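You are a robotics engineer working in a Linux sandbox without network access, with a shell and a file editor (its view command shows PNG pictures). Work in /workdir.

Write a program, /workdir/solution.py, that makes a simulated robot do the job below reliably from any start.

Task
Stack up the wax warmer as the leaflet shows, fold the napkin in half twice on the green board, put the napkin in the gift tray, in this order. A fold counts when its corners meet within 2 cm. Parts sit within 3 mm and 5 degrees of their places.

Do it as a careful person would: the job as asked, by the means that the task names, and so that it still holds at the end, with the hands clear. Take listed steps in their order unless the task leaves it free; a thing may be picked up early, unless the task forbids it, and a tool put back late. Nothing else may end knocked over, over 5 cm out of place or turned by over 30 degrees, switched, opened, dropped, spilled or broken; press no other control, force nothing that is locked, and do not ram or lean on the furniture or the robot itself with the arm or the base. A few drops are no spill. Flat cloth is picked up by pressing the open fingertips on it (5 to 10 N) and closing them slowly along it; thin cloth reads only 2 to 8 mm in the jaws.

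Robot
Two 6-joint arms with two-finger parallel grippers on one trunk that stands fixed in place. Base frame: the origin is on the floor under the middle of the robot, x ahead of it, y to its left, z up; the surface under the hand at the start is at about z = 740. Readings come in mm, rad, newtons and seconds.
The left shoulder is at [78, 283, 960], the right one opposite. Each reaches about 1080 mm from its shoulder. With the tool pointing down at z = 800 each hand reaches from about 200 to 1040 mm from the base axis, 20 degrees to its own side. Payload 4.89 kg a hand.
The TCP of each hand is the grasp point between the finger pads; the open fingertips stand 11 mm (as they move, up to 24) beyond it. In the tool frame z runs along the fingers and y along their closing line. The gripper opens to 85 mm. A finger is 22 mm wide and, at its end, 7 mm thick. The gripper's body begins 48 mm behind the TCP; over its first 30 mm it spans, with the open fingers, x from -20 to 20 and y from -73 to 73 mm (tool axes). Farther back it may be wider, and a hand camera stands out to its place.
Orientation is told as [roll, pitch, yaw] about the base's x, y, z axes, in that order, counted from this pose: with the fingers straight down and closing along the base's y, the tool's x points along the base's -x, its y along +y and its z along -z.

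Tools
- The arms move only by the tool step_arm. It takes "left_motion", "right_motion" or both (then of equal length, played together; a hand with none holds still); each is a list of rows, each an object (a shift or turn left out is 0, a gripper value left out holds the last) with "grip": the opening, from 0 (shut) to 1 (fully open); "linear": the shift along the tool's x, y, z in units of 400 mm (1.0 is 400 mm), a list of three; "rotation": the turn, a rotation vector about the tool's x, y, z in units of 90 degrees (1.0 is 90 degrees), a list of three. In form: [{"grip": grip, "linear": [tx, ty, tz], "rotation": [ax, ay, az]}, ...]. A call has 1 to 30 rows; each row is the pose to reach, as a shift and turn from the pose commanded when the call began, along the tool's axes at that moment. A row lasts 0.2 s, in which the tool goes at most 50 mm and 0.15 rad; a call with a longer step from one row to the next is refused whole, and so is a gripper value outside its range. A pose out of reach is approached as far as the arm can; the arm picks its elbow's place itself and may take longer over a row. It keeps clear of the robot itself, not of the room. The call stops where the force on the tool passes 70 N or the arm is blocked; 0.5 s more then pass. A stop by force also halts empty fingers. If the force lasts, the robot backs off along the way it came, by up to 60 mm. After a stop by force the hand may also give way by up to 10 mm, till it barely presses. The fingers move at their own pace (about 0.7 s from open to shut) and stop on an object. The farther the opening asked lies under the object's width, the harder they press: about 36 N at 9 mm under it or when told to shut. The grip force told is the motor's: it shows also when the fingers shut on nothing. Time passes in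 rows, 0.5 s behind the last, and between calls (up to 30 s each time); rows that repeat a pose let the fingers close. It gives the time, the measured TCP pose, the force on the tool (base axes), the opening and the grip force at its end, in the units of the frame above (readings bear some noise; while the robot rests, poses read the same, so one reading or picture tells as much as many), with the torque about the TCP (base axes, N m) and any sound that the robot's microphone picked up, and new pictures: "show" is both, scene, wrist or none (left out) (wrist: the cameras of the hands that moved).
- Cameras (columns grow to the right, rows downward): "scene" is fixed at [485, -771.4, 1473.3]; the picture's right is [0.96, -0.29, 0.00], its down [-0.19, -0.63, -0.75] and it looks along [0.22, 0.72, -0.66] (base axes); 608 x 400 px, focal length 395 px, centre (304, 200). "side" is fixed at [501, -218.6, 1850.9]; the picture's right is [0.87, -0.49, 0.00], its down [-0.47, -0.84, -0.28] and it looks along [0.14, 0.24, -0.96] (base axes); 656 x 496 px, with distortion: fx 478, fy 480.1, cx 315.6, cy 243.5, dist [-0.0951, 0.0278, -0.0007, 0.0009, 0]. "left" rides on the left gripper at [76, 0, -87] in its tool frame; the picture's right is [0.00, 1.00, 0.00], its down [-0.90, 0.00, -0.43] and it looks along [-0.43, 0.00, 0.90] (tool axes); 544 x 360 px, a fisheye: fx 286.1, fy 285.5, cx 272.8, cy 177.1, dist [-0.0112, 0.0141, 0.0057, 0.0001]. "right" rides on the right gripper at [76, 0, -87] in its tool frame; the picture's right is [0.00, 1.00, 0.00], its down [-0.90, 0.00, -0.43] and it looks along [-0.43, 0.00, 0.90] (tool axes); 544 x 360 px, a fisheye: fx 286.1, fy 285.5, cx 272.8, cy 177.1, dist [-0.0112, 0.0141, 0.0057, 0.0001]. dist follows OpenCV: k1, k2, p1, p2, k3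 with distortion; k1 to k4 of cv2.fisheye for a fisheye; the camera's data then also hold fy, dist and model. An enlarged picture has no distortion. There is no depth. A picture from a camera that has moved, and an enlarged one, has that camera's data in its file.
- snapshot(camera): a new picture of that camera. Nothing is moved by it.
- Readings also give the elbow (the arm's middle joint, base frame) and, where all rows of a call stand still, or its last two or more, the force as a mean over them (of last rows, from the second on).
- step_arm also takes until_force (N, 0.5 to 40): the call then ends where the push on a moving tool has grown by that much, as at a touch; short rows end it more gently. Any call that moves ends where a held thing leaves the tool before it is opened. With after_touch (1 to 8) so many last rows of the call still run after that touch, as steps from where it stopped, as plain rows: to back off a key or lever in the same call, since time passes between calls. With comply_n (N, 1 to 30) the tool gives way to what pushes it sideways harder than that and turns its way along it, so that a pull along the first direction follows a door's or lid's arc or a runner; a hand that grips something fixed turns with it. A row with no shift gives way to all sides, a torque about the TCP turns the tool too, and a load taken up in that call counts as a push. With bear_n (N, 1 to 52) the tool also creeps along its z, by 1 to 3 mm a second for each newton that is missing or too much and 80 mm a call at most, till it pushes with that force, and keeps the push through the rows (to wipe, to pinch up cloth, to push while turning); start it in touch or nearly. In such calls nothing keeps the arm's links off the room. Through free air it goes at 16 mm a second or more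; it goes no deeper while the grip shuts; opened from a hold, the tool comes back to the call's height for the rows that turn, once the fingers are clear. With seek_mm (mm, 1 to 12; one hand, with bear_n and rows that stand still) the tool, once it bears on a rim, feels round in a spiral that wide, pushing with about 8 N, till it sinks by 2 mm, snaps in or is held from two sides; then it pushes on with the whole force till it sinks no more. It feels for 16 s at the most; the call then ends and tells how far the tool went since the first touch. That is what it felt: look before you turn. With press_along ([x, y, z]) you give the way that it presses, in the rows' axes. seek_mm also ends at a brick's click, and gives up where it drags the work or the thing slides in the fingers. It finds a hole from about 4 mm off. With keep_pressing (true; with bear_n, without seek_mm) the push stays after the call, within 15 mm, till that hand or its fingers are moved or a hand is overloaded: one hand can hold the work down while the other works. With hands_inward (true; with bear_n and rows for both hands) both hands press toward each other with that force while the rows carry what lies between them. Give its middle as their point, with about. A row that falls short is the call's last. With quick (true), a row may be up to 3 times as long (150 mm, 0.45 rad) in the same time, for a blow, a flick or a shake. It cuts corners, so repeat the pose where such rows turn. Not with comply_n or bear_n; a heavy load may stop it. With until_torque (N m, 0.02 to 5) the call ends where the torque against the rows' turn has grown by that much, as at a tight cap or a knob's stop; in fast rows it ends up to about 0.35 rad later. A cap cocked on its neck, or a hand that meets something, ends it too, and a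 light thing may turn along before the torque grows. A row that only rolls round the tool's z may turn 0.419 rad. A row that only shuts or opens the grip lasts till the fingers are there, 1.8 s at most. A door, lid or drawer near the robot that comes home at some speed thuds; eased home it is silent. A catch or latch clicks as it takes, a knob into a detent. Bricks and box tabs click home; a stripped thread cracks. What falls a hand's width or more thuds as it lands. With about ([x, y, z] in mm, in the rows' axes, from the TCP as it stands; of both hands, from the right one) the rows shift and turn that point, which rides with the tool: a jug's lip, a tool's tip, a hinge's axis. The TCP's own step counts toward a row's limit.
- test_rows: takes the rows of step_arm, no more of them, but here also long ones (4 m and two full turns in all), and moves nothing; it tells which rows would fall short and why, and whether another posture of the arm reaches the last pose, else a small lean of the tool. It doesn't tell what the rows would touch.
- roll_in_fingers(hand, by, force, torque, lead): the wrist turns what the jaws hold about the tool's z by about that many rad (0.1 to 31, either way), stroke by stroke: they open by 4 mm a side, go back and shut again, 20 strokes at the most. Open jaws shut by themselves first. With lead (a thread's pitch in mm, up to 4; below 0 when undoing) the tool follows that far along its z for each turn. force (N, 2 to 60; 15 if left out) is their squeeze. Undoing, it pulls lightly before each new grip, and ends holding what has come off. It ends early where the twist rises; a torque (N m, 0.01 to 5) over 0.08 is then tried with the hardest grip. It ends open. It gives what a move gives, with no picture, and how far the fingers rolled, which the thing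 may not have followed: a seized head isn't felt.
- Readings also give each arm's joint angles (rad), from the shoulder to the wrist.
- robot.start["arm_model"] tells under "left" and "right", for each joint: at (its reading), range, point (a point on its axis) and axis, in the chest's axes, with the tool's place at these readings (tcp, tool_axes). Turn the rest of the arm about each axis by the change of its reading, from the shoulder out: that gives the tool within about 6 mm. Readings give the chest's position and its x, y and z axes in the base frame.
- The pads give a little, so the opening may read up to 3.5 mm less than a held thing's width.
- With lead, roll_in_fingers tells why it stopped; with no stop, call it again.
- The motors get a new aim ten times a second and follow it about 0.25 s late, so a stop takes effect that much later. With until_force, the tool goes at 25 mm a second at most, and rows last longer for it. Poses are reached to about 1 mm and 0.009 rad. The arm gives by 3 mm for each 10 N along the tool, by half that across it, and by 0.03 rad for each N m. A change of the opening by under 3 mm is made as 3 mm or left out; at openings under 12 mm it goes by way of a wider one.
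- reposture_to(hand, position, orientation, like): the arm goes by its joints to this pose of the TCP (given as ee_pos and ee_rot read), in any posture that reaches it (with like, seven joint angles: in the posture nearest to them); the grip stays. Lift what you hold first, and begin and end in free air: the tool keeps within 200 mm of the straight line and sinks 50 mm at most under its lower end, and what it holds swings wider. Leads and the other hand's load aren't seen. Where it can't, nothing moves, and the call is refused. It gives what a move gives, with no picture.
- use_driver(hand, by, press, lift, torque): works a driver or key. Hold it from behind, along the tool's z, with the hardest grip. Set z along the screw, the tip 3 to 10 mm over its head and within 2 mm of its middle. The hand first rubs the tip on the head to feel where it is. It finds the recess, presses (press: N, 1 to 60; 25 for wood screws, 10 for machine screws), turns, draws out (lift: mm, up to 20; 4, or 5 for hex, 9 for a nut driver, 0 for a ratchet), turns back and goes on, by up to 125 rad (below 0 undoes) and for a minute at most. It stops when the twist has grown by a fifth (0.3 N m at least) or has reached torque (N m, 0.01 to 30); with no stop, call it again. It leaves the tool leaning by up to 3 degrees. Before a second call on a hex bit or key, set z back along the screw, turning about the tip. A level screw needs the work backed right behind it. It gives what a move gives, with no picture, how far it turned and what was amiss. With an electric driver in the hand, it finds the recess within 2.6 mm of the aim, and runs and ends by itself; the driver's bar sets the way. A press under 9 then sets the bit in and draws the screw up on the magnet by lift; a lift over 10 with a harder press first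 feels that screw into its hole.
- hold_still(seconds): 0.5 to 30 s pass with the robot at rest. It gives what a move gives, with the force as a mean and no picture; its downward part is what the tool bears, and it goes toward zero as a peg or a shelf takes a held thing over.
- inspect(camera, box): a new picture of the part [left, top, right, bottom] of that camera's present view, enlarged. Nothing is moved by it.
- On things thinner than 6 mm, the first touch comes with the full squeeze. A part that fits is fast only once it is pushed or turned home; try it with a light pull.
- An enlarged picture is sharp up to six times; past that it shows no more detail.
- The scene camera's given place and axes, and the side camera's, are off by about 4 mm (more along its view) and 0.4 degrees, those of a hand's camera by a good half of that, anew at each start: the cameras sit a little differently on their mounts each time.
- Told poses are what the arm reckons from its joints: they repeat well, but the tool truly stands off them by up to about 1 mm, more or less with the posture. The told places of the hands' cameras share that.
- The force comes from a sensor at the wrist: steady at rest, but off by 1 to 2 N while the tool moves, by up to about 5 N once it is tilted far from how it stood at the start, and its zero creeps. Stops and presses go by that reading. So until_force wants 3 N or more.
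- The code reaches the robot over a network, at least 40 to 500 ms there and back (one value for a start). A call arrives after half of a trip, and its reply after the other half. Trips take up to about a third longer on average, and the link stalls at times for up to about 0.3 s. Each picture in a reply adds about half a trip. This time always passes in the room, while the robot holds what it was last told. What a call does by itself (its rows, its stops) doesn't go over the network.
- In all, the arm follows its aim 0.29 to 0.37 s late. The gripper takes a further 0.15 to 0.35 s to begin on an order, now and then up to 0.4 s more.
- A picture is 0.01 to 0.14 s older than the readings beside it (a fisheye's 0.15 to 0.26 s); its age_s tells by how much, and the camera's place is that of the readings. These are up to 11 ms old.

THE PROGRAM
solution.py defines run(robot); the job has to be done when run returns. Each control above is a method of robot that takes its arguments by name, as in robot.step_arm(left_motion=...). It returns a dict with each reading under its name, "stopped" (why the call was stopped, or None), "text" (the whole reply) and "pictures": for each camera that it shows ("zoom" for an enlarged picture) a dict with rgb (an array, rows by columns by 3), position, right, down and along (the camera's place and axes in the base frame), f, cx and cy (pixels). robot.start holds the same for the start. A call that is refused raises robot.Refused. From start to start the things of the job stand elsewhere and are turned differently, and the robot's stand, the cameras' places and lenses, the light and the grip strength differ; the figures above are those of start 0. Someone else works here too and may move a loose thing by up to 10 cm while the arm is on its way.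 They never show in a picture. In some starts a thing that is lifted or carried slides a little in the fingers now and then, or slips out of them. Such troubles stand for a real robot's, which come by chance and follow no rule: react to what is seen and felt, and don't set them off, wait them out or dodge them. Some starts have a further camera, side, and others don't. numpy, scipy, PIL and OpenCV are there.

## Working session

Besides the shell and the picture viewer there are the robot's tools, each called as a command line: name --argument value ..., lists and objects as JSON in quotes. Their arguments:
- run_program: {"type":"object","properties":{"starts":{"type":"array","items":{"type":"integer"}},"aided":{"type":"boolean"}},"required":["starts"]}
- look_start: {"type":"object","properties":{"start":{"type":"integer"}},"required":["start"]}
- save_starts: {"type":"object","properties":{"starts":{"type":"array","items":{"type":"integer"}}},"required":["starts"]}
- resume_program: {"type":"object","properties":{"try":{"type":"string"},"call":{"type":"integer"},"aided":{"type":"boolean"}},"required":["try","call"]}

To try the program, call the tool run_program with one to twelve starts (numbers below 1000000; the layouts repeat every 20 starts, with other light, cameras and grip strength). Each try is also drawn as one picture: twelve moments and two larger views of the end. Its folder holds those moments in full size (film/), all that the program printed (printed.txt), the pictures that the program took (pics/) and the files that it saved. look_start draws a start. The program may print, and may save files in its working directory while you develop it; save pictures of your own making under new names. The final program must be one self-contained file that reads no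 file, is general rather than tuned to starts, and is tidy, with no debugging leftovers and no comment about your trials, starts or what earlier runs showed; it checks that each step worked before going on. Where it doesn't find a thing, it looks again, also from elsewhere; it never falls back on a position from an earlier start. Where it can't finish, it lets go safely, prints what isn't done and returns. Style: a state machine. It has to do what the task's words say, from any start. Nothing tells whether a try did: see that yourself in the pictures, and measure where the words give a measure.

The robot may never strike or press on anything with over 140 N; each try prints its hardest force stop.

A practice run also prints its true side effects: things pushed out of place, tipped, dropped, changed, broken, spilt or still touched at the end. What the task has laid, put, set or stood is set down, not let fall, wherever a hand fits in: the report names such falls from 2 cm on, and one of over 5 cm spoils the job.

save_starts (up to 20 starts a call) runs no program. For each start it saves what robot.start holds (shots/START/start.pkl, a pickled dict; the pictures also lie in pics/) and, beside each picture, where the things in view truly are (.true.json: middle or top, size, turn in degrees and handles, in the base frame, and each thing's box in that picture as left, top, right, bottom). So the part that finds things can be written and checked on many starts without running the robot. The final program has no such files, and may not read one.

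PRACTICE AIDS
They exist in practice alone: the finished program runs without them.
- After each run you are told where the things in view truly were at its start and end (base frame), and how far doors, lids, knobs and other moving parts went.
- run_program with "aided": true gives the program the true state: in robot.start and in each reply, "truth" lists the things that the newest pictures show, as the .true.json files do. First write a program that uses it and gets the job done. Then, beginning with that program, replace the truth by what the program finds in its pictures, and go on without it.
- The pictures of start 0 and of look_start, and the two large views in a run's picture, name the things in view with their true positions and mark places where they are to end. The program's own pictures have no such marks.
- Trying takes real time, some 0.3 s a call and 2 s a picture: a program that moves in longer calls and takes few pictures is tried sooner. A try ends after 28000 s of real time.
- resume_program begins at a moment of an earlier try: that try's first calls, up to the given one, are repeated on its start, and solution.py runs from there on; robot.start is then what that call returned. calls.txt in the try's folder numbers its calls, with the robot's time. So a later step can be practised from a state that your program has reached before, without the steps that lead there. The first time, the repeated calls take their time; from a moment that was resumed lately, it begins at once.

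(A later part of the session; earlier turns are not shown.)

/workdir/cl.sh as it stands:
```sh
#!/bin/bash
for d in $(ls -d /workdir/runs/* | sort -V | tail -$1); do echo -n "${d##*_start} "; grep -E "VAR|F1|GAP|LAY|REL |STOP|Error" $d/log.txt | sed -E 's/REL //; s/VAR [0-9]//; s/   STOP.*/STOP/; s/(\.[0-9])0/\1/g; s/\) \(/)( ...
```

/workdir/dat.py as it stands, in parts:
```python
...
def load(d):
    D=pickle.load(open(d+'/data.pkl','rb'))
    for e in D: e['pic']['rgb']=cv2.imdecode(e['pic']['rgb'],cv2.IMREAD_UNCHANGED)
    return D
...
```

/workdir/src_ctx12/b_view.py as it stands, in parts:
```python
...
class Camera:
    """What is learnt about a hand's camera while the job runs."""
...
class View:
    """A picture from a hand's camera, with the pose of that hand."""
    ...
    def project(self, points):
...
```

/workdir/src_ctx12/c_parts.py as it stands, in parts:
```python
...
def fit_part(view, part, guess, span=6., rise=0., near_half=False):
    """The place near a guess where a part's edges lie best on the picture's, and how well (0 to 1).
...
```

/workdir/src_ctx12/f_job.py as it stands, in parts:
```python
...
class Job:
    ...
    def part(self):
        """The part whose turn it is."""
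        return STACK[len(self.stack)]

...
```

```bash
cd /workdir; bash cl.sh 12 300; for d in runs/111_*; do echo $d; grep -E "NOT HOLD|SHORT|Error|END" $d/log.txt | cut -c1-200; done
```

```text
1160 g2.0 2.0|F1 (-4,3)(0,3)|g2.3 2.9|(-11,-3)(6,-3)(-2,-13)=17|(-8,-1)(2,-1)(-6,-9)=11|g2.3|x (-8,1)(1,-1)(-6,-10)=12|T(-7,0)(2,-1)(-5,-4)=9|T(-7,0)(2,-1)(-5,-4)=9|
1161 g6.1 2.2|F1 (-7,3)(1,3)|g2.5 6.8|(-15,-3)(4,-4)(-6,-15)=19|(-9,-1)(3,-1)(-8,-11)=15|g2.5|x (-10,0)(3,-1)(-8,-11)=15|T(-8,0)(3,-1)(-6,-5)=11|T(-8,0)(3,-1)(-6,-5)=11|
1162 g1.9 1.9|F1 (-5,3)(-1,3)|g1.9 5.7|(-10,0)(5,-5)(-4,-13)=16|(-8,0)(1,-2)(-8,-10)=13|g2.3|x (-9,1)(1,-3)(-7,-11)=13|T(-8,0)(1,-3)(-6,-4)=9|T(-8,0)(1,-3)(-6,-4)=9|
1163 g5.2 1.9|F1 (-6,3)(-1,3)|g2.2 5.9|(-12,0)(6,-1)(-4,-11)=18|(-9,0)(4,0)(-7,-7)=13|g2.2|x (-10,1)(3,0)(-8,-8)=14|T(-8,1)(3,0)(-6,-5)=11|T(-8,1)(3,0)(-6,-5)=11|
1164 g2.2 2.2|F1 (-4,2)(0,3)|g3.6 2.9|(-13,-2)(3,-6)(-4,-14)=16|(-9,-2)(0,-3)(-7,-11)=13|g2.9|x (-9,-1)(0,-3)(-6,-10)=12|T(-8,-1)(0,-3)(-5,-5)=8|T(-8,-1)(0,-3)(-5,-5)=8|
1165 g2.0 2.0|F1 (-4,3)(-1,3)|g3.6 5.6|(-9,1)(8,0)(-1,-9)=17|(-8,1)(4,1)(-5,-6)=12|g2.5|x (-9,2)(4,0)(-5,-7)=13|T(-9,1)(4,0)(-5,-2)=13|T(-9,1)(4,0)(-5,-2)=13|
1166 g1.9 1.9|F1 (-4,3)(-1,3)|g1.9 6.7|(3,0)(13,-5)(10,-20)=22|(10,-2)(6,-5)(1,-20)=20|g1.6|x (10,-2)(6,-5)(0,-20)=21|T(2,-11)(5,-3)(3,-18)=18|T(2,-11)(5,-3)(3,-18)=18|
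1167 STOP|g2.0 2.0|F1 (-6,4)(-3,3)|g2.0 2.5|(-12,-1)(5,-4)(-2,-12)=17|(-9,0)(2,-1)(-6,-7)=11|g2.5|x (-10,1)(2,-3)(-6,-8)=13|T(-8,0)(3,-2)(-3,-4)=11|T(-8,0)(3,-2)(-3,-4)=11|
1168 g2.1 2.1|F1 (-4,3)(-1,3)|g2.1 5.1|(-13,-2)(8,-1)(-5,-13)=21|(-11,-2)(6,0)(-7,-9)=17|g2.4|x (-12,0)(5,-1)(-7,-10)=17|T(-9,-1)(4,0)(-6,-6)=13|T(-9,-1)(4,0)(-6,-6)=13|
1169 g2.0 2.0|F1 (-5,3)(-1,3)|g1.2 3.6|(-8,-3)(0,0)(-8,-14)=16|(-3,-6)(-11,4)(-22,-9)=24|g1.6|x (-6,-5)(-12,3)(-22,-10)=24|T(-20,-12)(-23,14)(-35,5)=35|T(-20,-12)(-23,14)(-35,5)=35|
1170 g4.0 5.2|F1 (-6,3)(1,2)|g4.0 6.4|(-11,0)(8,-1)(-3,-10)=19|(-10,1)(4,1)(-6,-6)=14|g2.8|x (-10,1)(5,0)(-6,-8)=15|T(-9,1)(5,1)(-5,-3)=14|T(-9,1)(5,1)(-5,-3)=14|
1171 g1.9 1.9|F1 (-4,3)(0,3)|g1.9 2.4|(-11,-4)(9,-3)(1,-14)=20|(-8,-2)(4,-1)(-4,-10)=12|g1.9|x (-8,-2)(4,0)(-4,-10)=13|T(-6,1)(3,-1)(-4,-5)=9|T(-6,1)(3,-1)(-4,-5)=9|
runs/111_start1160
END ['stack the wax warmer', 'fold the napkin twice', 'put the napkin in the gift tray'] 616.10 cpu 33.20
runs/111_start1161
END ['stack the wax warmer', 'fold the napkin twice', 'put the napkin in the gift tray'] 587.10 cpu 29.75
runs/111_start1162
   SHORT left (741.2,39.9,911.2) (743.1,38.7,934.9)
END ['stack the wax warmer', 'fold the napkin twice', 'put the napkin in the gift tray'] 679.30 cpu 27.35
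runs/111_start1163
END ['stack the wax warmer', 'fold the napkin twice', 'put the napkin in the gift tray'] 636.10 cpu 28.44
runs/111_start1164
END ['stack the wax warmer', 'fold the napkin twice', 'put the napkin in the gift tray'] 613.50 cpu 27.78
runs/111_start1165
END ['stack the wax warmer', 'fold the napkin twice', 'put the napkin in the gift tray'] 703.50 cpu 28.08
runs/111_start1166
END ['stack the wax warmer', 'fold the napkin twice', 'put the napkin in the gift tray'] 580.40 cpu 27.79
runs/111_start1167
   NOT HOLDING 46.50 (692.1,304.7,846.8) home (760.0,327.8,739.5) foot (635.6,284.1,739.5) t 207.60 {'centre': [714.0, 308.0, 775.0], 'tilt': 0}
   SHORT left (737.9,39.2,922.4) (739.7,38.3,934.5)
END ['stack the wax warmer', 'fold the napkin twice', 'put the napkin in the gift tray'] 842.10 cpu 41.56
runs/111_start1168
END ['stack the wax warmer', 'fold the napkin twice', 'put the napkin in the gift tray'] 633.10 cpu 27.36
runs/111_start1169
END ['stack the wax warmer', 'fold the napkin twice', 'put the napkin in the gift tray'] 674.00 cpu 27.97
runs/111_start1170
END ['stack the wax warmer', 'fold the napkin twice', 'put the napkin in the gift tray'] 659.80 cpu 28.12
runs/111_start1171
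   SHORT left (736.4,267.8,862.8) (735.9,266.7,853.9)
   SHORT left (742.4,251.4,848.9) (744.6,252.1,862.8)
END ['stack the wax warmer', 'fold the napkin twice', 'put the napkin in the gift tray'] 775.50 cpu 46.54
```

```bash
cd /workdir; cut -c1-220 runs/111_start1171/log.txt | head -150
```

```text
find_foot tealight cup #0 t0 c0
   found foot [736, 268, 740] 0.66/0.30
calibrate tealight cup #0 t19 c19
   fit foot 12 0.00 (735.2,268.1,740.0) d (-0.8,0.1,0.0) q 0.84 err (0.2,2.1,0.0) 0
   fit foot 9 9 (736.5,268.3,738.8) d (1.3,0.2,-1.2) q 0.81 err (1.5,2.3,-1.2) 0
   fit foot 9 9 (736.5,268.3,738.8) d (1.3,0.2,-0.5) q 0.81 err (1.5,2.3,-1.2) 0
   fit foot 9 9 (735.9,266.9,738.4) d (0.8,-1.2,-0.9) q 0.83 err (0.9,0.9,-1.6) 0
   fit foot 9 9 (734.9,269.2,739.4) d (-0.3,1.1,0.1) q 0.75 err (-0.1,3.2,-0.6) 0
   fit foot 9 9 (736.6,268.5,739.3) d (1.4,0.4,0.0) q 0.79 err (1.6,2.5,-0.7) 0
   mount (0.8,-0.2,-0.4) (0.1,0.1,0.0) (735.2,267.9,739.3) 1.51
survey tealight cup #0 t53 c40
   found foot [735, 267, 739] 0.67/0.32
   found tealight cup [674, 432, 739] 0.48/0.16 tealight [934, 514, 739] 0.59/0.17 sleeve [664, 518, 739] 0.45/0.18 collar [870, 278, 739] 0.36/0.31 dish [786, 412, 739] 0.63/0.26 wax tart [608, 396, 739] 0.77/0.02 dome 
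aim tealight cup #0 t76 c58
   fit tealight cup 12 0 (675.3,431.6,739.3) d (1.3,-0.4,0.0) q 0.85 err (0.3,1.6,-0.7) 0
grasp tealight cup #0 t90 c62
   fit tealight cup 5 0.00 (675.5,431.6,739.3) d (0.1,-0.1,0.0) q 0.87 err (0.5,1.6,-0.7) 0
carry tealight cup #0 t99 c67
align tealight cup #0 t102 c68
   fit foot 9 0.00 (735.4,267.8,739.3) d (0.1,-0.1,0.0) q 0.75 err (0.4,1.8,-0.7) 0
   fit tealight cup 7.50 7.50 (736.9,270.0,767.7) d (1.8,2.0,0.0) q 0.73 err (0.9,2.0,-1.3) 0
   fit tealight cup 0 0.00 (736.3,270.6,767.7) d (1.2,0.5,0.0) q 0.58 err (0.3,2.6,-1.3) 0
lower tealight cup #0 t105 c71
   held (-1.5,2.0,33.4) at (-0.6,-0.2,0.3)
   LAND tealight cup True 1 0.10
check tealight cup #0 t112 c75
   fit foot 9 0.00 (735.1,267.5,739.3) d (-0.2,-0.2,0.0) q 0.77 err (0.1,2.5,-0.7) 0
   fit tealight cup 6 0 (735.0,267.3,748.3) d (-0.1,-0.2,0.0) q 0.88 err (-0.0,2.3,-0.7) 0
   ON tealight cup (-0.1,-0.2,9.0) (0.0,0.0,8.0) 0
aim tealight #0 t114 c78
   fit tealight 12 0 (937.3,514.5,739.3) d (3.3,0.5,0.0) q 0.72 err (0.3,2.5,-0.7) 0
grasp tealight #0 t121 c83
   fit tealight 5 0.00 (937.0,514.3,739.3) d (-0.4,-0.2,0.0) q 0.58 err (-0.0,2.3,-0.7) 0
carry tealight #0 t130 c88
align tealight #0 t137 c90
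   fit foot 9 0.00 (734.9,267.8,739.3) d (-0.2,0.2,0.0) q 0.76 err (-0.1,2.8,-0.7) 0
   fit tealight 7.50 7.50 (727.2,269.5,765.7) d (-8.0,2.8,-9.0) q 0.55 err (-7.8,2.5,-5.3) 0
   fit tealight 0 0.00 (733.9,268.5,774.7) d (-1.2,-1.0,0.0) q 0.46 err (-1.1,1.5,3.7) 0
lower tealight #0 t140 c93
   held (0.3,2.8,38.3) at (0.3,0.5,-0.6)
   LAND tealight False 1 4.50
align tealight #1 t144 c96
   fit foot 9 0.00 (734.8,267.8,739.3) d (-0.1,0.1,0.0) q 0.76 err (-0.2,2.8,-0.7) 0
   fit tealight 7.50 7.50 (727.1,268.6,764.5) d (-7.5,0.5,-9.0) q 0.60 err (-7.9,3.6,-5.5) 0
   fit tealight 0 0.00 (733.4,267.6,773.5) d (-1.2,-1.1,0.0) q 0.52 err (-1.6,2.6,3.5) 0
lower tealight #1 t147 c99
   held (0.3,3.3,38.3) at (0.2,-0.6,-0.1)
   LAND tealight False 2 4.30
align tealight #2 t151 c102
   fit foot 9 0.00 (735.3,266.9,739.3) d (0.5,-0.9,0.0) q 0.76 err (0.3,1.9,-0.7) 0
   fit tealight 7.50 7.50 (726.9,267.4,765.1) d (-7.4,-0.4,-9.0) q 0.62 err (-8.1,3.4,-5.9) 0
   fit tealight 0 0.00 (733.1,266.4,774.1) d (-1.2,-0.9,0.0) q 0.54 err (-1.9,2.4,3.1) 0
lower tealight #2 t154 c105
   held (0.3,2.9,38.3) at (0.2,-0.3,-0.1)
   LAND tealight False 3 4.40
align tealight #3 t158 c108
   fit foot 9 0.00 (735.6,266.9,739.3) d (0.3,0.0,0.0) q 0.75 err (-0.4,2.9,-0.7) 0
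   fit tealight 7.50 7.50 (726.5,267.2,767.9) d (-8.7,1.0,-6.0) q 0.61 err (-9.5,4.2,-3.1) 0
   fit tealight 0 0.00 (734.0,266.0,773.9) d (-1.2,-1.1,0.0) q 0.49 err (-2.0,3.0,2.9) 0
lower tealight #3 t161 c111
   held (8.9,3.9,44.3) at (1.3,0.2,-0.3)
   LAND tealight False 4 12.40
align tealight #4 t164 c114
   fit foot 9 0.00 (735.7,266.8,739.3) d (0.1,-0.1,0.0) q 0.76 err (-0.3,2.8,-0.7) 0
   fit tealight 7.50 7.50 (733.3,264.9,766.8) d (-4.2,-1.6,-6.8) q 0.47 err (-13.7,2.9,-9.2) 0
   fit tealight 0 0.00 (738.0,265.4,773.5) d (0.6,0.5,0.0) q 0.35 err (-9.0,3.4,-2.5) 0
lower tealight #4 t167 c117
   held (13.1,2.3,51.1) at (-2.2,0.6,0.5)
   LAND tealight False 5 5.60
set_aside tealight #0 t171 c120
aim tealight #1 t184 c124
   fit tealight 12 0 (950.4,514.0,739.3) d (13.1,-0.1,0.0) q 0.69 err (0.4,2.0,-0.7) 0
aim tealight #2 t190 c129
   fit tealight 12 0 (950.3,514.3,739.3) d (-0.1,0.3,0.0) q 0.69 err (0.3,2.3,-0.7) 0
grasp tealight #1 t195 c134
   fit tealight 5 0.00 (947.7,513.3,739.3) d (-2.6,-1.1,0.0) q 0.13 err (81.7,-51.7,-0.7) 0
survey tealight #0 t201 c138
   found tealight cup [735, 266, 748] 0.46/0.10
   found tealight [864, 566, 739] 0.69/0.19 sleeve [666, 518, 739] 0.48/0.25 collar [872, 280, 739] 0.36/0.21 dish [786, 412, 739] 0.62/0.28 wax tart [608, 396, 739] 0.78/0.02 dome [896, 428, 739] 0.58/0.27
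aim tealight #3 t221 c157
   fit tealight 12 0 (866.3,566.8,739.3) d (2.3,0.8,0.0) q 0.73 err (0.3,1.8,-0.7) 0
grasp tealight #2 t234 c161
   fit tealight 5 0.00 (865.8,566.2,739.3) d (-0.6,-0.5,0.0) q 0.64 err (-0.2,1.2,-0.7) 0
carry tealight #1 t242 c166
align tealight #5 t248 c167
   fit foot 9 0.00 (735.5,267.0,739.3) d (-0.2,0.2,0.0) q 0.76 err (-0.5,3.0,-0.7) 0
   fit tealight 7.50 7.50 (737.1,269.4,773.7) d (0.9,2.3,-1.5) q 0.74 err (1.1,2.4,-2.3) 0
   fit tealight 0 0.00 (736.1,269.6,775.2) d (0.0,0.2,0.0) q 0.72 err (0.1,2.6,-0.8) 0
lower tealight #5 t251 c170
   held (0.2,2.3,38.2) at (-0.5,-0.4,-0.2)
   LAND tealight True 1 0.10
check tealight #0 t258 c174
   fit foot 9 0.00 (735.9,266.7,739.3) d (0.4,-0.3,0.0) q 0.76 err (-0.1,2.7,-0.7) 0
   fit tealight 6 0 (736.1,266.4,752.3) d (0.2,-0.2,0.0) q 0.78 err (0.1,2.4,-0.7) 0
   ON tealight (0.2,-0.2,13.0) (0.0,0.0,19.0) 0
aim sleeve #0 t260 c177
   fit sleeve 12 0 (665.2,517.3,739.3) d (-0.8,-0.7,0.0) q 0.78 err (0.2,2.3,-0.7) 0
grasp sleeve #0 t266 c182
   fit sleeve 5 0.00 (665.4,516.6,739.3) d (0.1,-0.7,0.0) q 0.76 err (0.4,1.6,-0.7) 0
carry sleeve #0 t276 c187
   SHORT left (736.4,267.8,862.8) (735.9,266.7,853.9)
carry sleeve #1 t280 c188
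align sleeve #0 t282 c189
   fit foot 9 0.00 (739.5,257.4,739.3) d (3.6,-9.3,0.0) q 0.70 err (-0.5,2.4,-0.7) 0
   fit sleeve 7.50 7.50 (731.6,270.0,788.6) d (-5.0,5.1,-9.0) q 0.57 err (-4.4,6.0,4.6) 4
   fit sleeve 0 0.00 (735.8,271.4,797.5) d (-0.9,1.2,0.0) q 0.26 err (-0.2,7.4,13.5) 4
   SHORT left (742.4,251.4,848.9) (744.6,252.1,862.8)
lower sleeve #0 t286 c193
   held (5.1,5.3,70.5) at (0.1,0.5,-0.2)
   LAND sleeve False 1 10.60
align sleeve #1 t291 c196
   fit foot 9 0.00 (740.1,257.6,739.3) d (0.6,0.2,0.0) q 0.75 err (0.1,2.6,-0.7) 0
   fit sleeve 7.50 7.50 (745.5,252.3,785.4) d (6.4,-5.4,-6.8) q 0.59 err (2.5,1.3,-2.6) 4
   fit sleeve 0 0.00 (738.2,253.6,792.1) d (-0.8,1.2,0.0) q 0.54 err (-4.8,2.6,4.1) 4
lower sleeve #1 t294 c199
   held (5.1,-0.1,70.5) at (-0.0,0.2,-0.1)
   LAND sleeve False 2 11.30
align sleeve #2 t298 c202
   fit foot 9 0.00 (740.7,257.9,739.3) d (0.6,0.2,0.0) q 0.77 err (-0.3,1.9,-0.7) 0
   fit sleeve 7.50 7.50 (744.0,259.2,787.3) d (4.2,1.6,-4.8) q 0.64 err (-0.0,3.2,-0.7) 4
   fit sleeve 0 0.00 (738.9,258.6,792.0) d (-0.8,-0.7,0.0) q 0.57 err (-5.1,2.6,4.0) 4
lower sleeve #2 t302 c205
   held (5.1,1.6,70.5) at (-0.1,0.5,0.1)
   LAND sleeve False 3 10.70
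align sleeve #3 t306 c208
   fit foot 9 0.00 (741.5,258.7,739.3) d (0.8,0.8,0.0) q 0.77 err (-0.5,2.7,-0.7) 0
   fit sleeve 7.50 7.50 (746.8,257.5,786.0) d (6.4,-0.8,-6.4) q 0.61 err (1.8,2.5,-2.0) 4
   fit sleeve 0 0.00 (739.4,257.7,792.4) d (-1.0,0.1,0.0) q 0.54 err (-5.6,2.7,4.4) 4
lower sleeve #3 t309 c211
   held (5.1,0.8,70.5) at (1.4,-0.3,-0.1)
   LAND sleeve False 4 11.30
align sleeve #4 t314 c214
   fit foot 9 0.00 (742.0,258.8,739.3) d (0.5,0.1,0.0) q 0.77 err (-0.0,2.8,-0.7) 0
   fit sleeve 7.50 7.50 (749.1,258.1,785.6) d (6.3,-0.2,-6.3) q 0.61 err (2.1,1.1,-2.4) 3
   fit sleeve 0 0.00 (741.9,258.8,791.9) d (-0.9,0.7,0.0) q 0.55 err (-5.1,1.8,3.9) 3
lower sleeve #4 t317 c217
   held (5.1,0.5,70.5) at (-1.2,-0.0,0.3)
   LAND sleeve False 5 10.40
set_aside sleeve #0 t322 c220
aim sleeve #1 t331 c223
   fit sleeve 12 0 (670.2,519.0,739.3) d (4.2,1.4,0.0) q 0.78 err (0.2,2.0,-0.7) 0
grasp sleeve #1 t336 c228
   fit sleeve 5 0.00 (670.4,518.4,739.3) d (0.2,-0.6,0.0) q 0.76 err (0.4,1.4,-0.7) 0
carry sleeve #2 t345 c233
align sleeve #5 t350 c234
   fit foot 9 0.00 (742.8,258.9,739.3) d (0.8,0.1,0.0) q 0.75 err (-0.2,2.9,-0.7) 0
   fit sleeve 7.50 7.50 (742.4,261.0,790.8) d (1.0,2.1,-0.5) q 0.76 err (0.4,2.0,-1.2) 1
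   fit sleeve 0 0.00 (742.1,260.9,791.2) d (0.8,-0.1,0.0) q 0.76 err (0.1,1.9,-0.8) 1
lower sleeve #5 t354 c237
   held (0.9,2.1,61.8) at (0.7,-0.6,0.4)
```

```bash
cd /workdir; cut -c1-200 runs/111_start1171/log.txt | sed -n 150,200p; python - <<'E'
import pickle,numpy as np
D=pickle.load(open('runs/111_start1171/data.pkl','rb'))
last=None
for i,d in enumerate(D):
    t=d['truth']; s=' '.join('%s %s t%s'%(k[-6:],t[k]['centre'],t[k].get('tilt')) for k in('warmer foot','tealight cup','tealight','warmer sleeve') if k in t)
    if s!=last and 15<i<60: print(i,d['tag'],np.round(d['pose'][0]),s)
    last=s
E
```

```text
   held (0.9,2.1,61.8) at (0.7,-0.6,0.4)
   LAND sleeve True 1 0.00
check sleeve #0 t361 c241
   fit foot 9 0.00 (744.3,258.3,739.3) d (1.6,-0.6,0.0) q 0.76 err (1.3,2.3,-0.7) 0
   fit sleeve 6 0 (743.5,258.2,753.3) d (-0.9,-0.1,0.0) q 0.83 err (0.5,2.2,-0.7) 0
   ON sleeve (-0.9,-0.1,14.0) (0.0,0.0,39.0) 0
aim collar #0 t364 c244
   fit collar 12 0 (874.2,279.4,739.3) d (2.2,-0.6,0.0) q 0.72 err (0.2,2.4,-0.2) 0
grasp collar #0 t369 c249
   fit collar 5 0.00 (874.9,279.4,739.3) d (0.8,0.1,0.0) q 0.75 err (0.9,2.4,-0.2) 0
carry collar #0 t378 c254
align collar #0 t382 c255
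   fit foot 9 0.00 (744.3,258.7,739.3) d (-0.1,0.3,0.0) q 0.80 err (1.3,2.7,-0.7) 0
   fit collar 7.50 7.50 (745.2,260.7,830.4) d (1.2,2.4,-0.6) q 0.76 err (1.2,2.7,-1.1) 0
   fit collar 0 0.00 (744.8,260.9,831.0) d (0.8,0.1,0.0) q 0.77 err (0.8,2.9,-0.5) 0
lower collar #0 t385 c258
   held (-0.6,2.4,28.8) at (-0.0,0.7,-0.1)
   LAND collar True 1 0.00
check collar #0 t391 c262
   fit foot 9 0.00 (743.6,259.4,739.3) d (-0.7,0.8,0.0) q 0.75 err (-0.4,2.4,-0.7) 0
   fit collar 6 0 (745.3,259.0,816.3) d (1.7,-0.4,0.0) q 0.78 err (0.3,2.0,-0.2) 0
   ON collar (1.7,-0.4,77.0) (1.0,0.0,76.0) 0
aim dish #0 t394 c265
   fit dish 12 0 (787.6,413.0,739.3) d (1.6,1.0,0.0) q 0.73 err (0.6,2.0,-0.7) 0
grasp dish #0 t399 c270
   fit dish 5 0.00 (787.8,412.6,739.3) d (0.2,-0.4,0.0) q 0.70 err (0.8,1.6,-0.7) 0
carry dish #0 t408 c275
align dish #0 t412 c276
   fit foot 9 0.00 (744.9,258.7,739.3) d (1.3,-0.8,0.0) q 0.80 err (0.9,1.7,-0.7) 0
   fit dish 7.50 7.50 (744.6,261.1,842.0) d (0.3,2.0,-0.6) q 0.67 err (1.6,2.1,-1.0) 0
   fit dish 0 0.00 (744.0,261.0,842.6) d (-0.2,-0.1,0.0) q 0.70 err (1.0,2.0,-0.4) 0
lower dish #0 t416 c279
   held (-0.5,2.0,29.6) at (0.0,-0.1,0.1)
   LAND dish True 1 0.40
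check dish #0 t422 c283
   fit foot 9 0.00 (745.1,258.8,739.3) d (0.1,0.1,0.0) q 0.77 err (1.1,1.8,-0.7) 0
   fit dish 6 0 (745.6,258.5,828.3) d (0.6,-0.2,0.0) q 0.66 err (0.6,2.5,-0.7) 0
   ON dish (0.6,-0.2,89.0) (1.0,-1.0,89.0) 0
aim wax tart #0 t424 c286
   fit wax tart 12 0 (609.1,396.4,739.3) d (1.1,0.4,0.0) q 0.61 err (0.1,2.4,-0.7) 0
grasp wax tart #0 t429 c290
   fit wax tart 5 0.00 (608.9,396.5,739.3) d (-0.2,0.1,0.0) q 0.72 err (-0.1,2.5,-0.7) 0
carry wax tart #0 t437 c295
align wax tart #0 t442 c296
   fit foot 9 0.00 (744.6,258.7,739.3) d (-0.4,-0.1,0.0) q 0.81 err (0.6,1.7,-0.7) 0
   fit wax tart 7.50 7.50 (750.8,260.9,850.5) d (5.7,2.3,-6.0) q 0.58 err (5.8,1.9,-6.5) 0
   fit wax tart 0 0.00 (745.5,260.7,856.5) d (0.4,-0.2,0.0) q 0.63 err (0.5,1.7,-0.5) 0
lower wax tart #0 t445 c299
   held (0.3,2.3,31.6) at (-0.3,0.3,0.3)
   LAND wax tart True 1 -0.10
check wax tart #0 t451 c303
19 align tealight cup [735. 268. 801.] r foot [735.0, 266.0, 750.0] t0 ht cup [736.0, 268.0, 778.0] t0 alight [937.0, 512.0, 756.0] t0 sleeve [665.0, 515.0, 775.0] t0
20 check tealight cup [735. 267. 852.] r foot [735.0, 265.0, 750.0] t0 ht cup [735.0, 265.0, 758.0] t0 alight [937.0, 512.0, 756.0] t0 sleeve [665.0, 515.0, 775.0] t0
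23 align tealight [735. 267. 813.] r foot [735.0, 265.0, 750.0] t0 ht cup [735.0, 265.0, 758.0] t0 alight [735.0, 267.0, 787.0] t0 sleeve [665.0, 515.0, 775.0] t0
24 align tealight [735. 265. 812.] r foot [735.0, 265.0, 750.0] t0 ht cup [735.0, 265.0, 758.0] t0 alight [735.0, 265.0, 786.0] t0 sleeve [665.0, 515.0, 775.0] t0
25 align tealight [735. 264. 812.] r foot [735.0, 265.0, 750.0] t0 ht cup [735.0, 264.0, 758.0] t0 alight [735.0, 264.0, 787.0] t0 sleeve [665.0, 515.0, 775.0] t0
26 align tealight [736. 263. 812.] r foot [736.0, 264.0, 750.0] t0 ht cup [736.0, 264.0, 758.0] t0 alight [736.0, 263.0, 787.0] t0 sleeve [665.0, 515.0, 775.0] t0
27 align tealight [746. 263. 818.] r foot [736.0, 264.0, 750.0] t0 ht cup [736.0, 264.0, 758.0] t0 alight [747.0, 262.0, 792.0] t0 sleeve [665.0, 515.0, 775.0] t0
28 aim tealight [937. 514. 848.] r foot [736.0, 264.0, 750.0] t0 ht cup [736.0, 264.0, 758.0] t0 alight [950.0, 512.0, 756.0] t0 sleeve [665.0, 515.0, 775.0] t0
30 grasp tealight [948. 514. 779.] r foot [736.0, 264.0, 750.0] t0 ht cup [736.0, 264.0, 758.0] t0 alight [866.0, 565.0, 756.0] t0 sleeve [665.0, 515.0, 775.0] t0
39 align tealight [736. 267. 813.] r foot [736.0, 264.0, 750.0] t0 ht cup [736.0, 264.0, 758.0] t0 alight [736.0, 267.0, 792.0] t0 sleeve [665.0, 515.0, 775.0] t0
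40 check tealight [736. 267. 861.] r foot [736.0, 264.0, 750.0] t0 ht cup [736.0, 264.0, 758.0] t0 alight [736.0, 264.0, 769.0] t0 sleeve [665.0, 515.0, 775.0] t0
43 align sleeve [736. 266. 859.] r foot [740.0, 255.0, 750.0] t0 ht cup [742.0, 249.0, 768.0] t38 alight [744.0, 241.0, 776.0] t39 sleeve [736.0, 264.0, 819.0] t4
44 align sleeve [744. 253. 863.] r foot [740.0, 255.0, 750.0] t0 ht cup [744.0, 253.0, 771.0] t83 alight [746.0, 241.0, 772.0] t83 sleeve [743.0, 251.0, 823.0] t4
45 align sleeve [745. 258. 862.] r foot [741.0, 256.0, 750.0] t0 ht cup [745.0, 258.0, 770.0] t90 alight [747.0, 247.0, 769.0] t91 sleeve [744.0, 256.0, 823.0] t4
46 align sleeve [746. 257. 863.] r foot [742.0, 256.0, 750.0] t0 ht cup [746.0, 259.0, 770.0] t90 alight [748.0, 247.0, 769.0] t91 sleeve [745.0, 255.0, 823.0] t4
47 align sleeve [748. 258. 862.] r foot [742.0, 256.0, 750.0] t0 ht cup [746.0, 259.0, 770.0] t90 alight [749.0, 248.0, 769.0] t90 sleeve [747.0, 257.0, 823.0] t3
48 aim sleeve [666. 517. 894.] r foot [743.0, 256.0, 750.0] t0 ht cup [747.0, 259.0, 770.0] t90 alight [749.0, 248.0, 769.0] t90 sleeve [670.0, 517.0, 775.0] t0
50 align sleeve [743. 259. 853.] r foot [743.0, 256.0, 750.0] t0 ht cup [747.0, 259.0, 770.0] t90 alight [749.0, 248.0, 769.0] t90 sleeve [742.0, 259.0, 827.0] t1
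51 check sleeve [743. 259. 907.] r foot [743.0, 256.0, 750.0] t0 ht cup [744.0, 260.0, 770.0] t90 alight [746.0, 248.0, 769.0] t90 sleeve [743.0, 256.0, 789.0] t0
55 check collar [744. 259. 919.] r foot [744.0, 257.0, 750.0] t0 ht cup [745.0, 260.0, 770.0] t90 alight [747.0, 248.0, 769.0] t90 sleeve [744.0, 256.0, 789.0] t0
```

```bash
cd /workdir; cat runs/111_start1171/calls.txt | sed -n 183,200p | cut -c1-250; grep -h -B3 -A3 "NOT HOLD" runs/111_start1167/log.txt | cut -c1-200
```

```text
183 267.8 s step_arm
184 272.2 s step_arm
185 273.2 s hold_still
186 273.3 s snapshot
187 275.6 s step_arm
188 280.4 s step_arm
189 281.9 s step_arm
190 282.9 s hold_still
191 283.0 s inspect
192 284.9 s step_arm
193 286.2 s step_arm
194 288.4 s step_arm
195 289.4 s hold_still
196 290.7 s step_arm
197 291.8 s hold_still
198 291.8 s inspect
199 293.9 s step_arm
200 296.0 s step_arm
   fit sleeve 5 0.00 (759.8,327.1,739.5) d (-0.2,-0.7,0.0) q 0.71 err (-0.2,-2.9,-0.5) 0
carry sleeve #0 t205 c109
   STOP stopped in row 8 (left hand): the held thing left the tool; the commanded pose is now the measured one
   NOT HOLDING 46.50 (692.1,304.7,846.8) home (760.0,327.8,739.5) foot (635.6,284.1,739.5) t 207.60 {'centre': [714.0, 308.0, 775.0], 'tilt': 0}
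survey sleeve #0 t210 c111
   found tealight [633, 284, 752] 0.79/0.08
   found sleeve [714, 306, 739] 0.52/0.20 collar [746, 478, 739] 0.46/0.17 dish [874, 264, 739] 0.45/0.45 wax tart [630, 446, 739] 0.73/0.04 dome [872, 362, 739] 0.65/0.18
```

```bash
cd /workdir; python - <<'E'
import glob,re
n=0
for f in sorted(glob.glob('runs/*/log.txt')):
    L=open(f).read().split('\n')
    prev=''
    for i,l in enumerate(L):
        if l.startswith('align') and prev.startswith('carry'):
            n+=1
            for m in L[i+1:i+5]:
                r=re.match(r'\s+fit (.*) 0 0.00 .*q ([\d.]+) err \((.*)\) (\d+)',m)
                if r:
                    e=[float(x) for x in r.group(3).split(',')]
                    if abs(e[2]+.7)>1.5 or int(r.group(4))>1: print(f[5:20],r.group(1),'q',r.group(2),e,'tilt',r.group(4),'|',re.sub(r'\(.*?\) d ','',L[i+2].strip())[-70:])
        if 'NOT HOLDING' in l: print(f[5:20],'   LOST',prev,l[14:150])
        if l and not l.startswith(' '): prev=l
print(n)
E
```

```text
026_start725/lo    LOST carry tealight cup #0 t164 c102  31.20 (591.2,189.8,807.7)
027_start724/lo dish q 0.62 [3.7, 1.1, -1.2] tilt 2 | fit dish 7.50 7.50 (-0.3,0.6,1.6) q 0.71 err (2.5,0.7,0.5) 2
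027_start725/lo    LOST carry dome #0 t398 c253  5.20 (774.0,365.1,805.1) home (809.1,399.9,739.8) foot (587.9,187.1,739.8) t 399.40 {'centre': [781.0, 368.0, 760.0], 'tilt': 0}
111_start1163/l dome q 0.70 [-2.4, 0.1, 1.2] tilt 0 | fit dome 7.50 7.50 (0.1,0.1,-0.9) q 0.71 err (-1.9,0.0,0.3) 0
111_start1167/l    LOST carry sleeve #0 t205 c109  46.50 (692.1,304.7,846.8) home (760.0,327.8,739.5) foot (635.6,284.1,739.5) t 207.60 {'centre': [714.0, 308.0, 775.0], 'tilt': 0}
111_start1171/l tealight q 0.46 [-1.1, 1.5, 3.7] tilt 0 | fit tealight 7.50 7.50 (-8.0,2.8,-9.0) q 0.55 err (-7.8,2.5,-5.3) 0
111_start1171/l sleeve q 0.26 [-0.2, 7.4, 13.5] tilt 4 | fit sleeve 7.50 7.50 (-5.0,5.1,-9.0) q 0.57 err (-4.4,6.0,4.6) 4
164
```

```bash
cd /workdir; cat > t26.py <<'E'
import glob,pickle,sys
exec(''.join(open(f).read() for f in sorted(glob.glob('/workdir/src/*.py'))))
def load(run,i,D={}):
    if run not in D: D[run]=pickle.load(open(glob.glob('/workdir/runs/'+run+'/data.pkl')[0],'rb'))
    d=D[run][i]; P=dict(d['pic']); P['rgb']=cv2.imdecode(P['rgb'],1); c=Camera(); c.mount,c.table_colour=d['cam']
    return View(P,*d['pose'],d['gap'],c),d
def drawp(im,v,part,place,col):
    for r,h in part.rims+part.skirts:
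        for p in v.project(place+SPOKES[::2]*r+UP*h): cv2.circle(im,(int(p[0]),int(p[1])),1,col,-1)
if __name__=='__main__':
    ims=[]
    for i,part,nm in((23,TEALIGHT,'tealight'),(39,TEALIGHT,'tealight'),(43,SLEEVE,'warmer sleeve'),(50,SLEEVE,'warmer sleeve')):
        v,d=load('111_start1171',i); t=np.array(d['truth'][nm]['centre'])-UP*part.height/2+(0,2.3,-.7)
        print(i,t,fit_part(v,part,t,1.5,1.5),fit_part(v,part,t,0))
        im=v.picture['rgb'][...,::-1].copy(); drawp(im,v,part,t,(0,0,255)); ims.append(cv2.resize(im,(600,600)))
    cv2.imwrite('view/a.png',np.vstack([np.hstack(ims[:2]),np.hstack(ims[2:])]))
E
python t26.py
```

```text
23 [735.  269.3 770.3] (array([735.86, 268.87, 769.1 ]), 0.6822618719445275) (array([735.07, 268.98, 770.3 ]), 0.6620880330775794)
39 [736.  269.3 775.3] (array([737.  , 269.41, 773.8 ]), 0.7406844587151774) (array([736.  , 269.55, 775.3 ]), 0.7136330681763263)
43 [736.  266.3 783.3] (array([737.07, 266.8 , 782.4 ]), 0.5969995534321797) (array([735.68, 267.51, 783.3 ]), 0.5923346182430427)
50 [742.  261.3 791.3] (array([742.54, 260.94, 790.7 ]), 0.7593635696870643) (array([742.07, 260.87, 791.3 ]), 0.7485199918324221)
```

View /workdir/view/a.png

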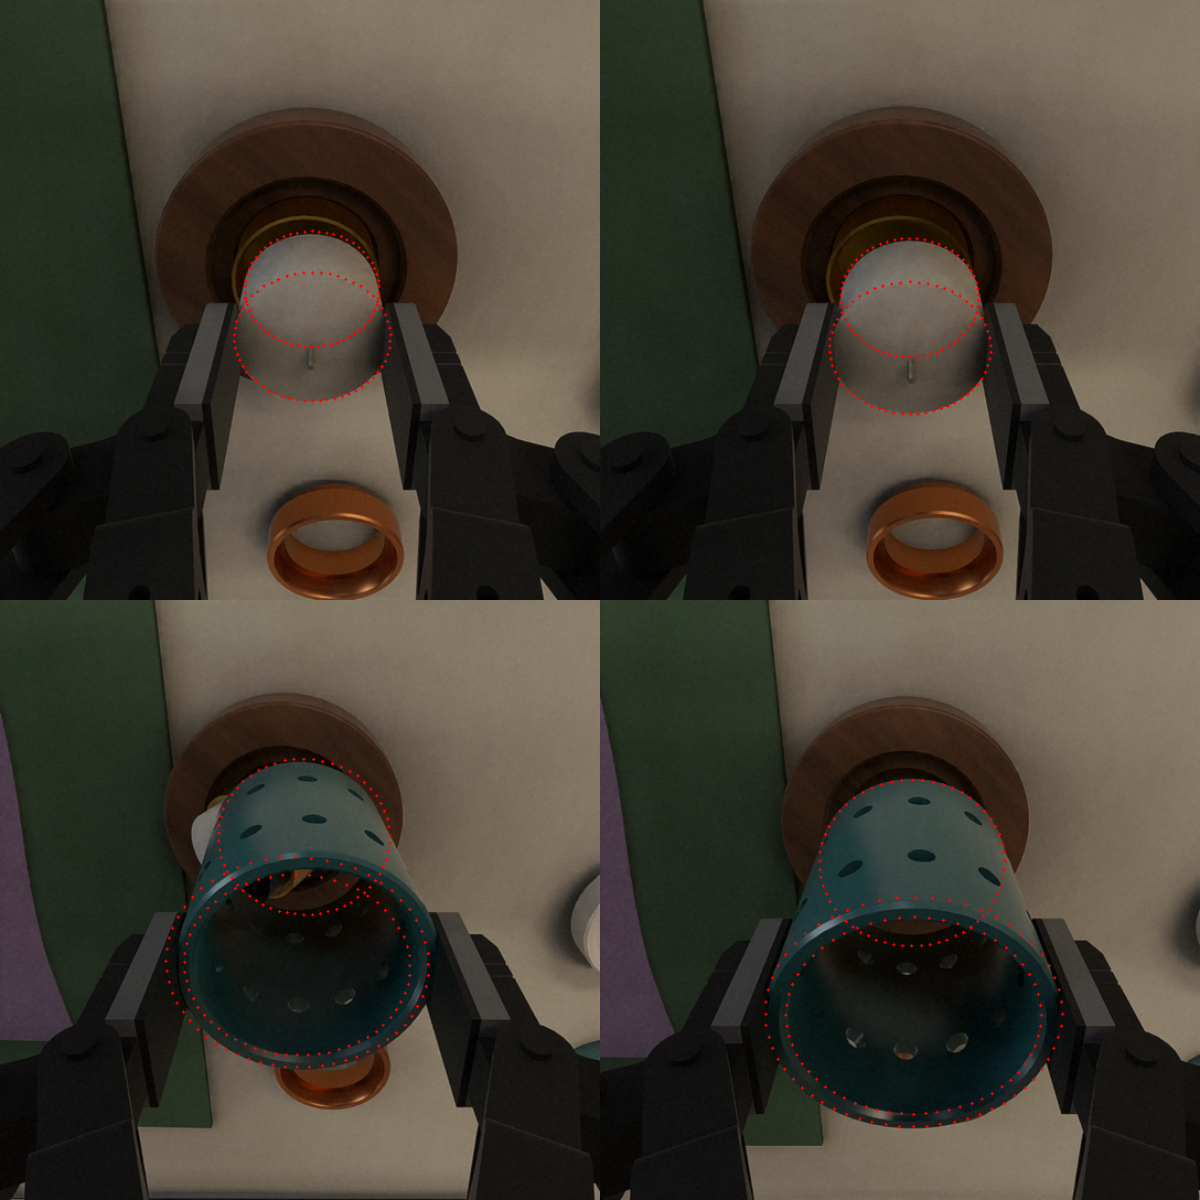

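```bash
cd /workdir; python - <<'E'
import glob,re,numpy as np
for f in sorted(glob.glob('runs/*/log.txt')):
    s=open(f).read()
    H=[[float(x) for x in m.split(',')] for m in re.findall(r'held \((.*?)\) at',s)]
    E=[[float(x) for x in m.split(',')] for m in re.findall(r'fit foot 9 0.00 .* err \((.*?)\)',s)]
    M=re.findall(r'mount (.*)',s)
    if len(H)>5 and E: print(f[5:19],'held',np.median(H,0)[:2].round(1),'err',np.median(E,0).round(1),M[-1])
E
```

```text
026_start720/l held [0.  0.8] err [ 0.9  1.9 -0.7] (2.0,0.1,-2.4) (-0.0,-0.1,0.0) (703.6,434.6,739.3) 1.62
027_start721/l held [-0.1 -1.2] err [ 1.  -1.3 -0.1] (1.1,-0.4,-4.0) (0.0,-0.3,0.0) (737.0,326.8,739.9) 1.28
027_start722/l held [0.  1.3] err [-1.4  1.8 -0.3] (2.8,-1.0,-1.5) (-0.1,0.3,0.0) (741.9,182.2,739.7) 1.29
027_start723/l held [ 0.1 -1. ] err [-2.1 -0.6 -0.3] (2.1,-3.3,-3.9) (-0.2,-0.2,0.0) (569.8,375.4,739.7) 2.65
027_start724/l held [0.1 0.8] err [ 2.2  2.1 -0.3] (-1.0,-0.8,1.6) (0.1,0.0,0.0) (712.2,199.9,739.7) 0.72
027_start725/l held [-0.5 -1.4] err [-1.3 -1.7 -0.2] (2.6,0.2,-1.5) (0.2,-0.1,-0.0) (591.5,189.8,739.8) 1.64
027_start726/l held [0.2 0.5] err [ 1.6  0.8 -0.5] (1.0,-0.6,0.4) (0.0,-0.0,0.0) (710.4,308.0,739.5) 0.86
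027_start727/l held [ 0.3 -0.6] err [-1.8 -0.8  0.2] (4.1,0.1,-2.8) (0.2,-0.3,0.0) (634.6,284.8,740.2) 1.56
027_start728/l held [ 0.1 -1.5] err [ 0.5 -1.9 -0.4] (0.6,0.3,-2.6) (-0.1,-0.2,-0.0) (685.5,348.3,739.6) 0.67
027_start729/l held [0.  1.5] err [ 0.6  1.  -0.1] (-3.1,0.7,5.1) (0.1,0.1,-0.0) (758.2,333.0,739.9) 1.05
027_start730/l held [0.  0.5] err [ 0.8  0.2 -0.3] (0.5,-0.2,-1.9) (-0.2,-0.1,0.0) (634.2,242.6,739.7) 1.24
111_start1160/ held [0.  0.9] err [ 0.8 -0.1 -0.1] (-2.4,2.0,-2.1) (-0.2,0.3,-0.0) (703.3,433.2,739.9) 1.77
111_start1161/ held [0.1 0.2] err [ 1.8  0.  -0.4] (-0.8,-0.0,-0.5) (-0.1,-0.1,-0.0) (738.2,328.9,739.6) 1.73
111_start1162/ held [ 0.1 -0.8] err [ 2.1 -0.4 -0.1] (0.4,2.3,-0.8) (-0.0,-0.3,-0.0) (745.1,180.3,739.9) 0.74
111_start1163/ held [-0.2  0.3] err [-2.3  0.9  0.2] (3.1,0.3,1.3) (0.3,-0.3,-0.0) (569.6,376.7,740.2) 1.85
111_start1164/ held [-0.1  1.9] err [-0.6  1.4 -0.2] (-1.0,-1.2,-1.0) (0.3,-0.4,0.0) (710.2,199.9,739.8) 1.28
111_start1165/ held [ 0.  -0.7] err [ 0.4 -0.  -0.5] (0.5,-0.2,1.5) (-0.2,-0.4,0.0) (593.4,191.2,739.5) 1.53
111_start1166/ held [0.2 1.4] err [ 0.5  1.1 -0.4] (-0.3,0.5,-0.5) (-0.1,0.3,-0.0) (709.9,309.0,739.6) 0.88
111_start1167/ held [-0.1 -1.2] err [-0.4 -1.8 -0.5] (-0.1,0.1,0.4) (-0.0,-0.0,0.0) (635.9,284.2,739.5) 1.41
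111_start1168/ held [-0.2  0.8] err [-1.2  1.3 -0.9] (-0.0,1.4,-4.4) (-0.1,-0.2,-0.0) (684.2,351.0,739.1) 2.21
111_start1169/ held [0.2 1.4] err [ 0.2  1.1 -0.2] (0.1,1.9,-0.3) (-0.0,0.0,-0.0) (758.5,332.8,739.8) 2.46
111_start1170/ held [ 0.4 -1. ] err [ 1.3 -0.5 -0.7] (-0.5,-2.2,3.2) (-0.3,-0.0,0.0) (634.7,241.6,739.3) 1.09
111_start1171/ held [0.3 2.2] err [ 0.   2.4 -0.7] (0.8,-0.2,-0.4) (0.1,0.1,0.0) (735.2,267.9,739.3) 1.51
```

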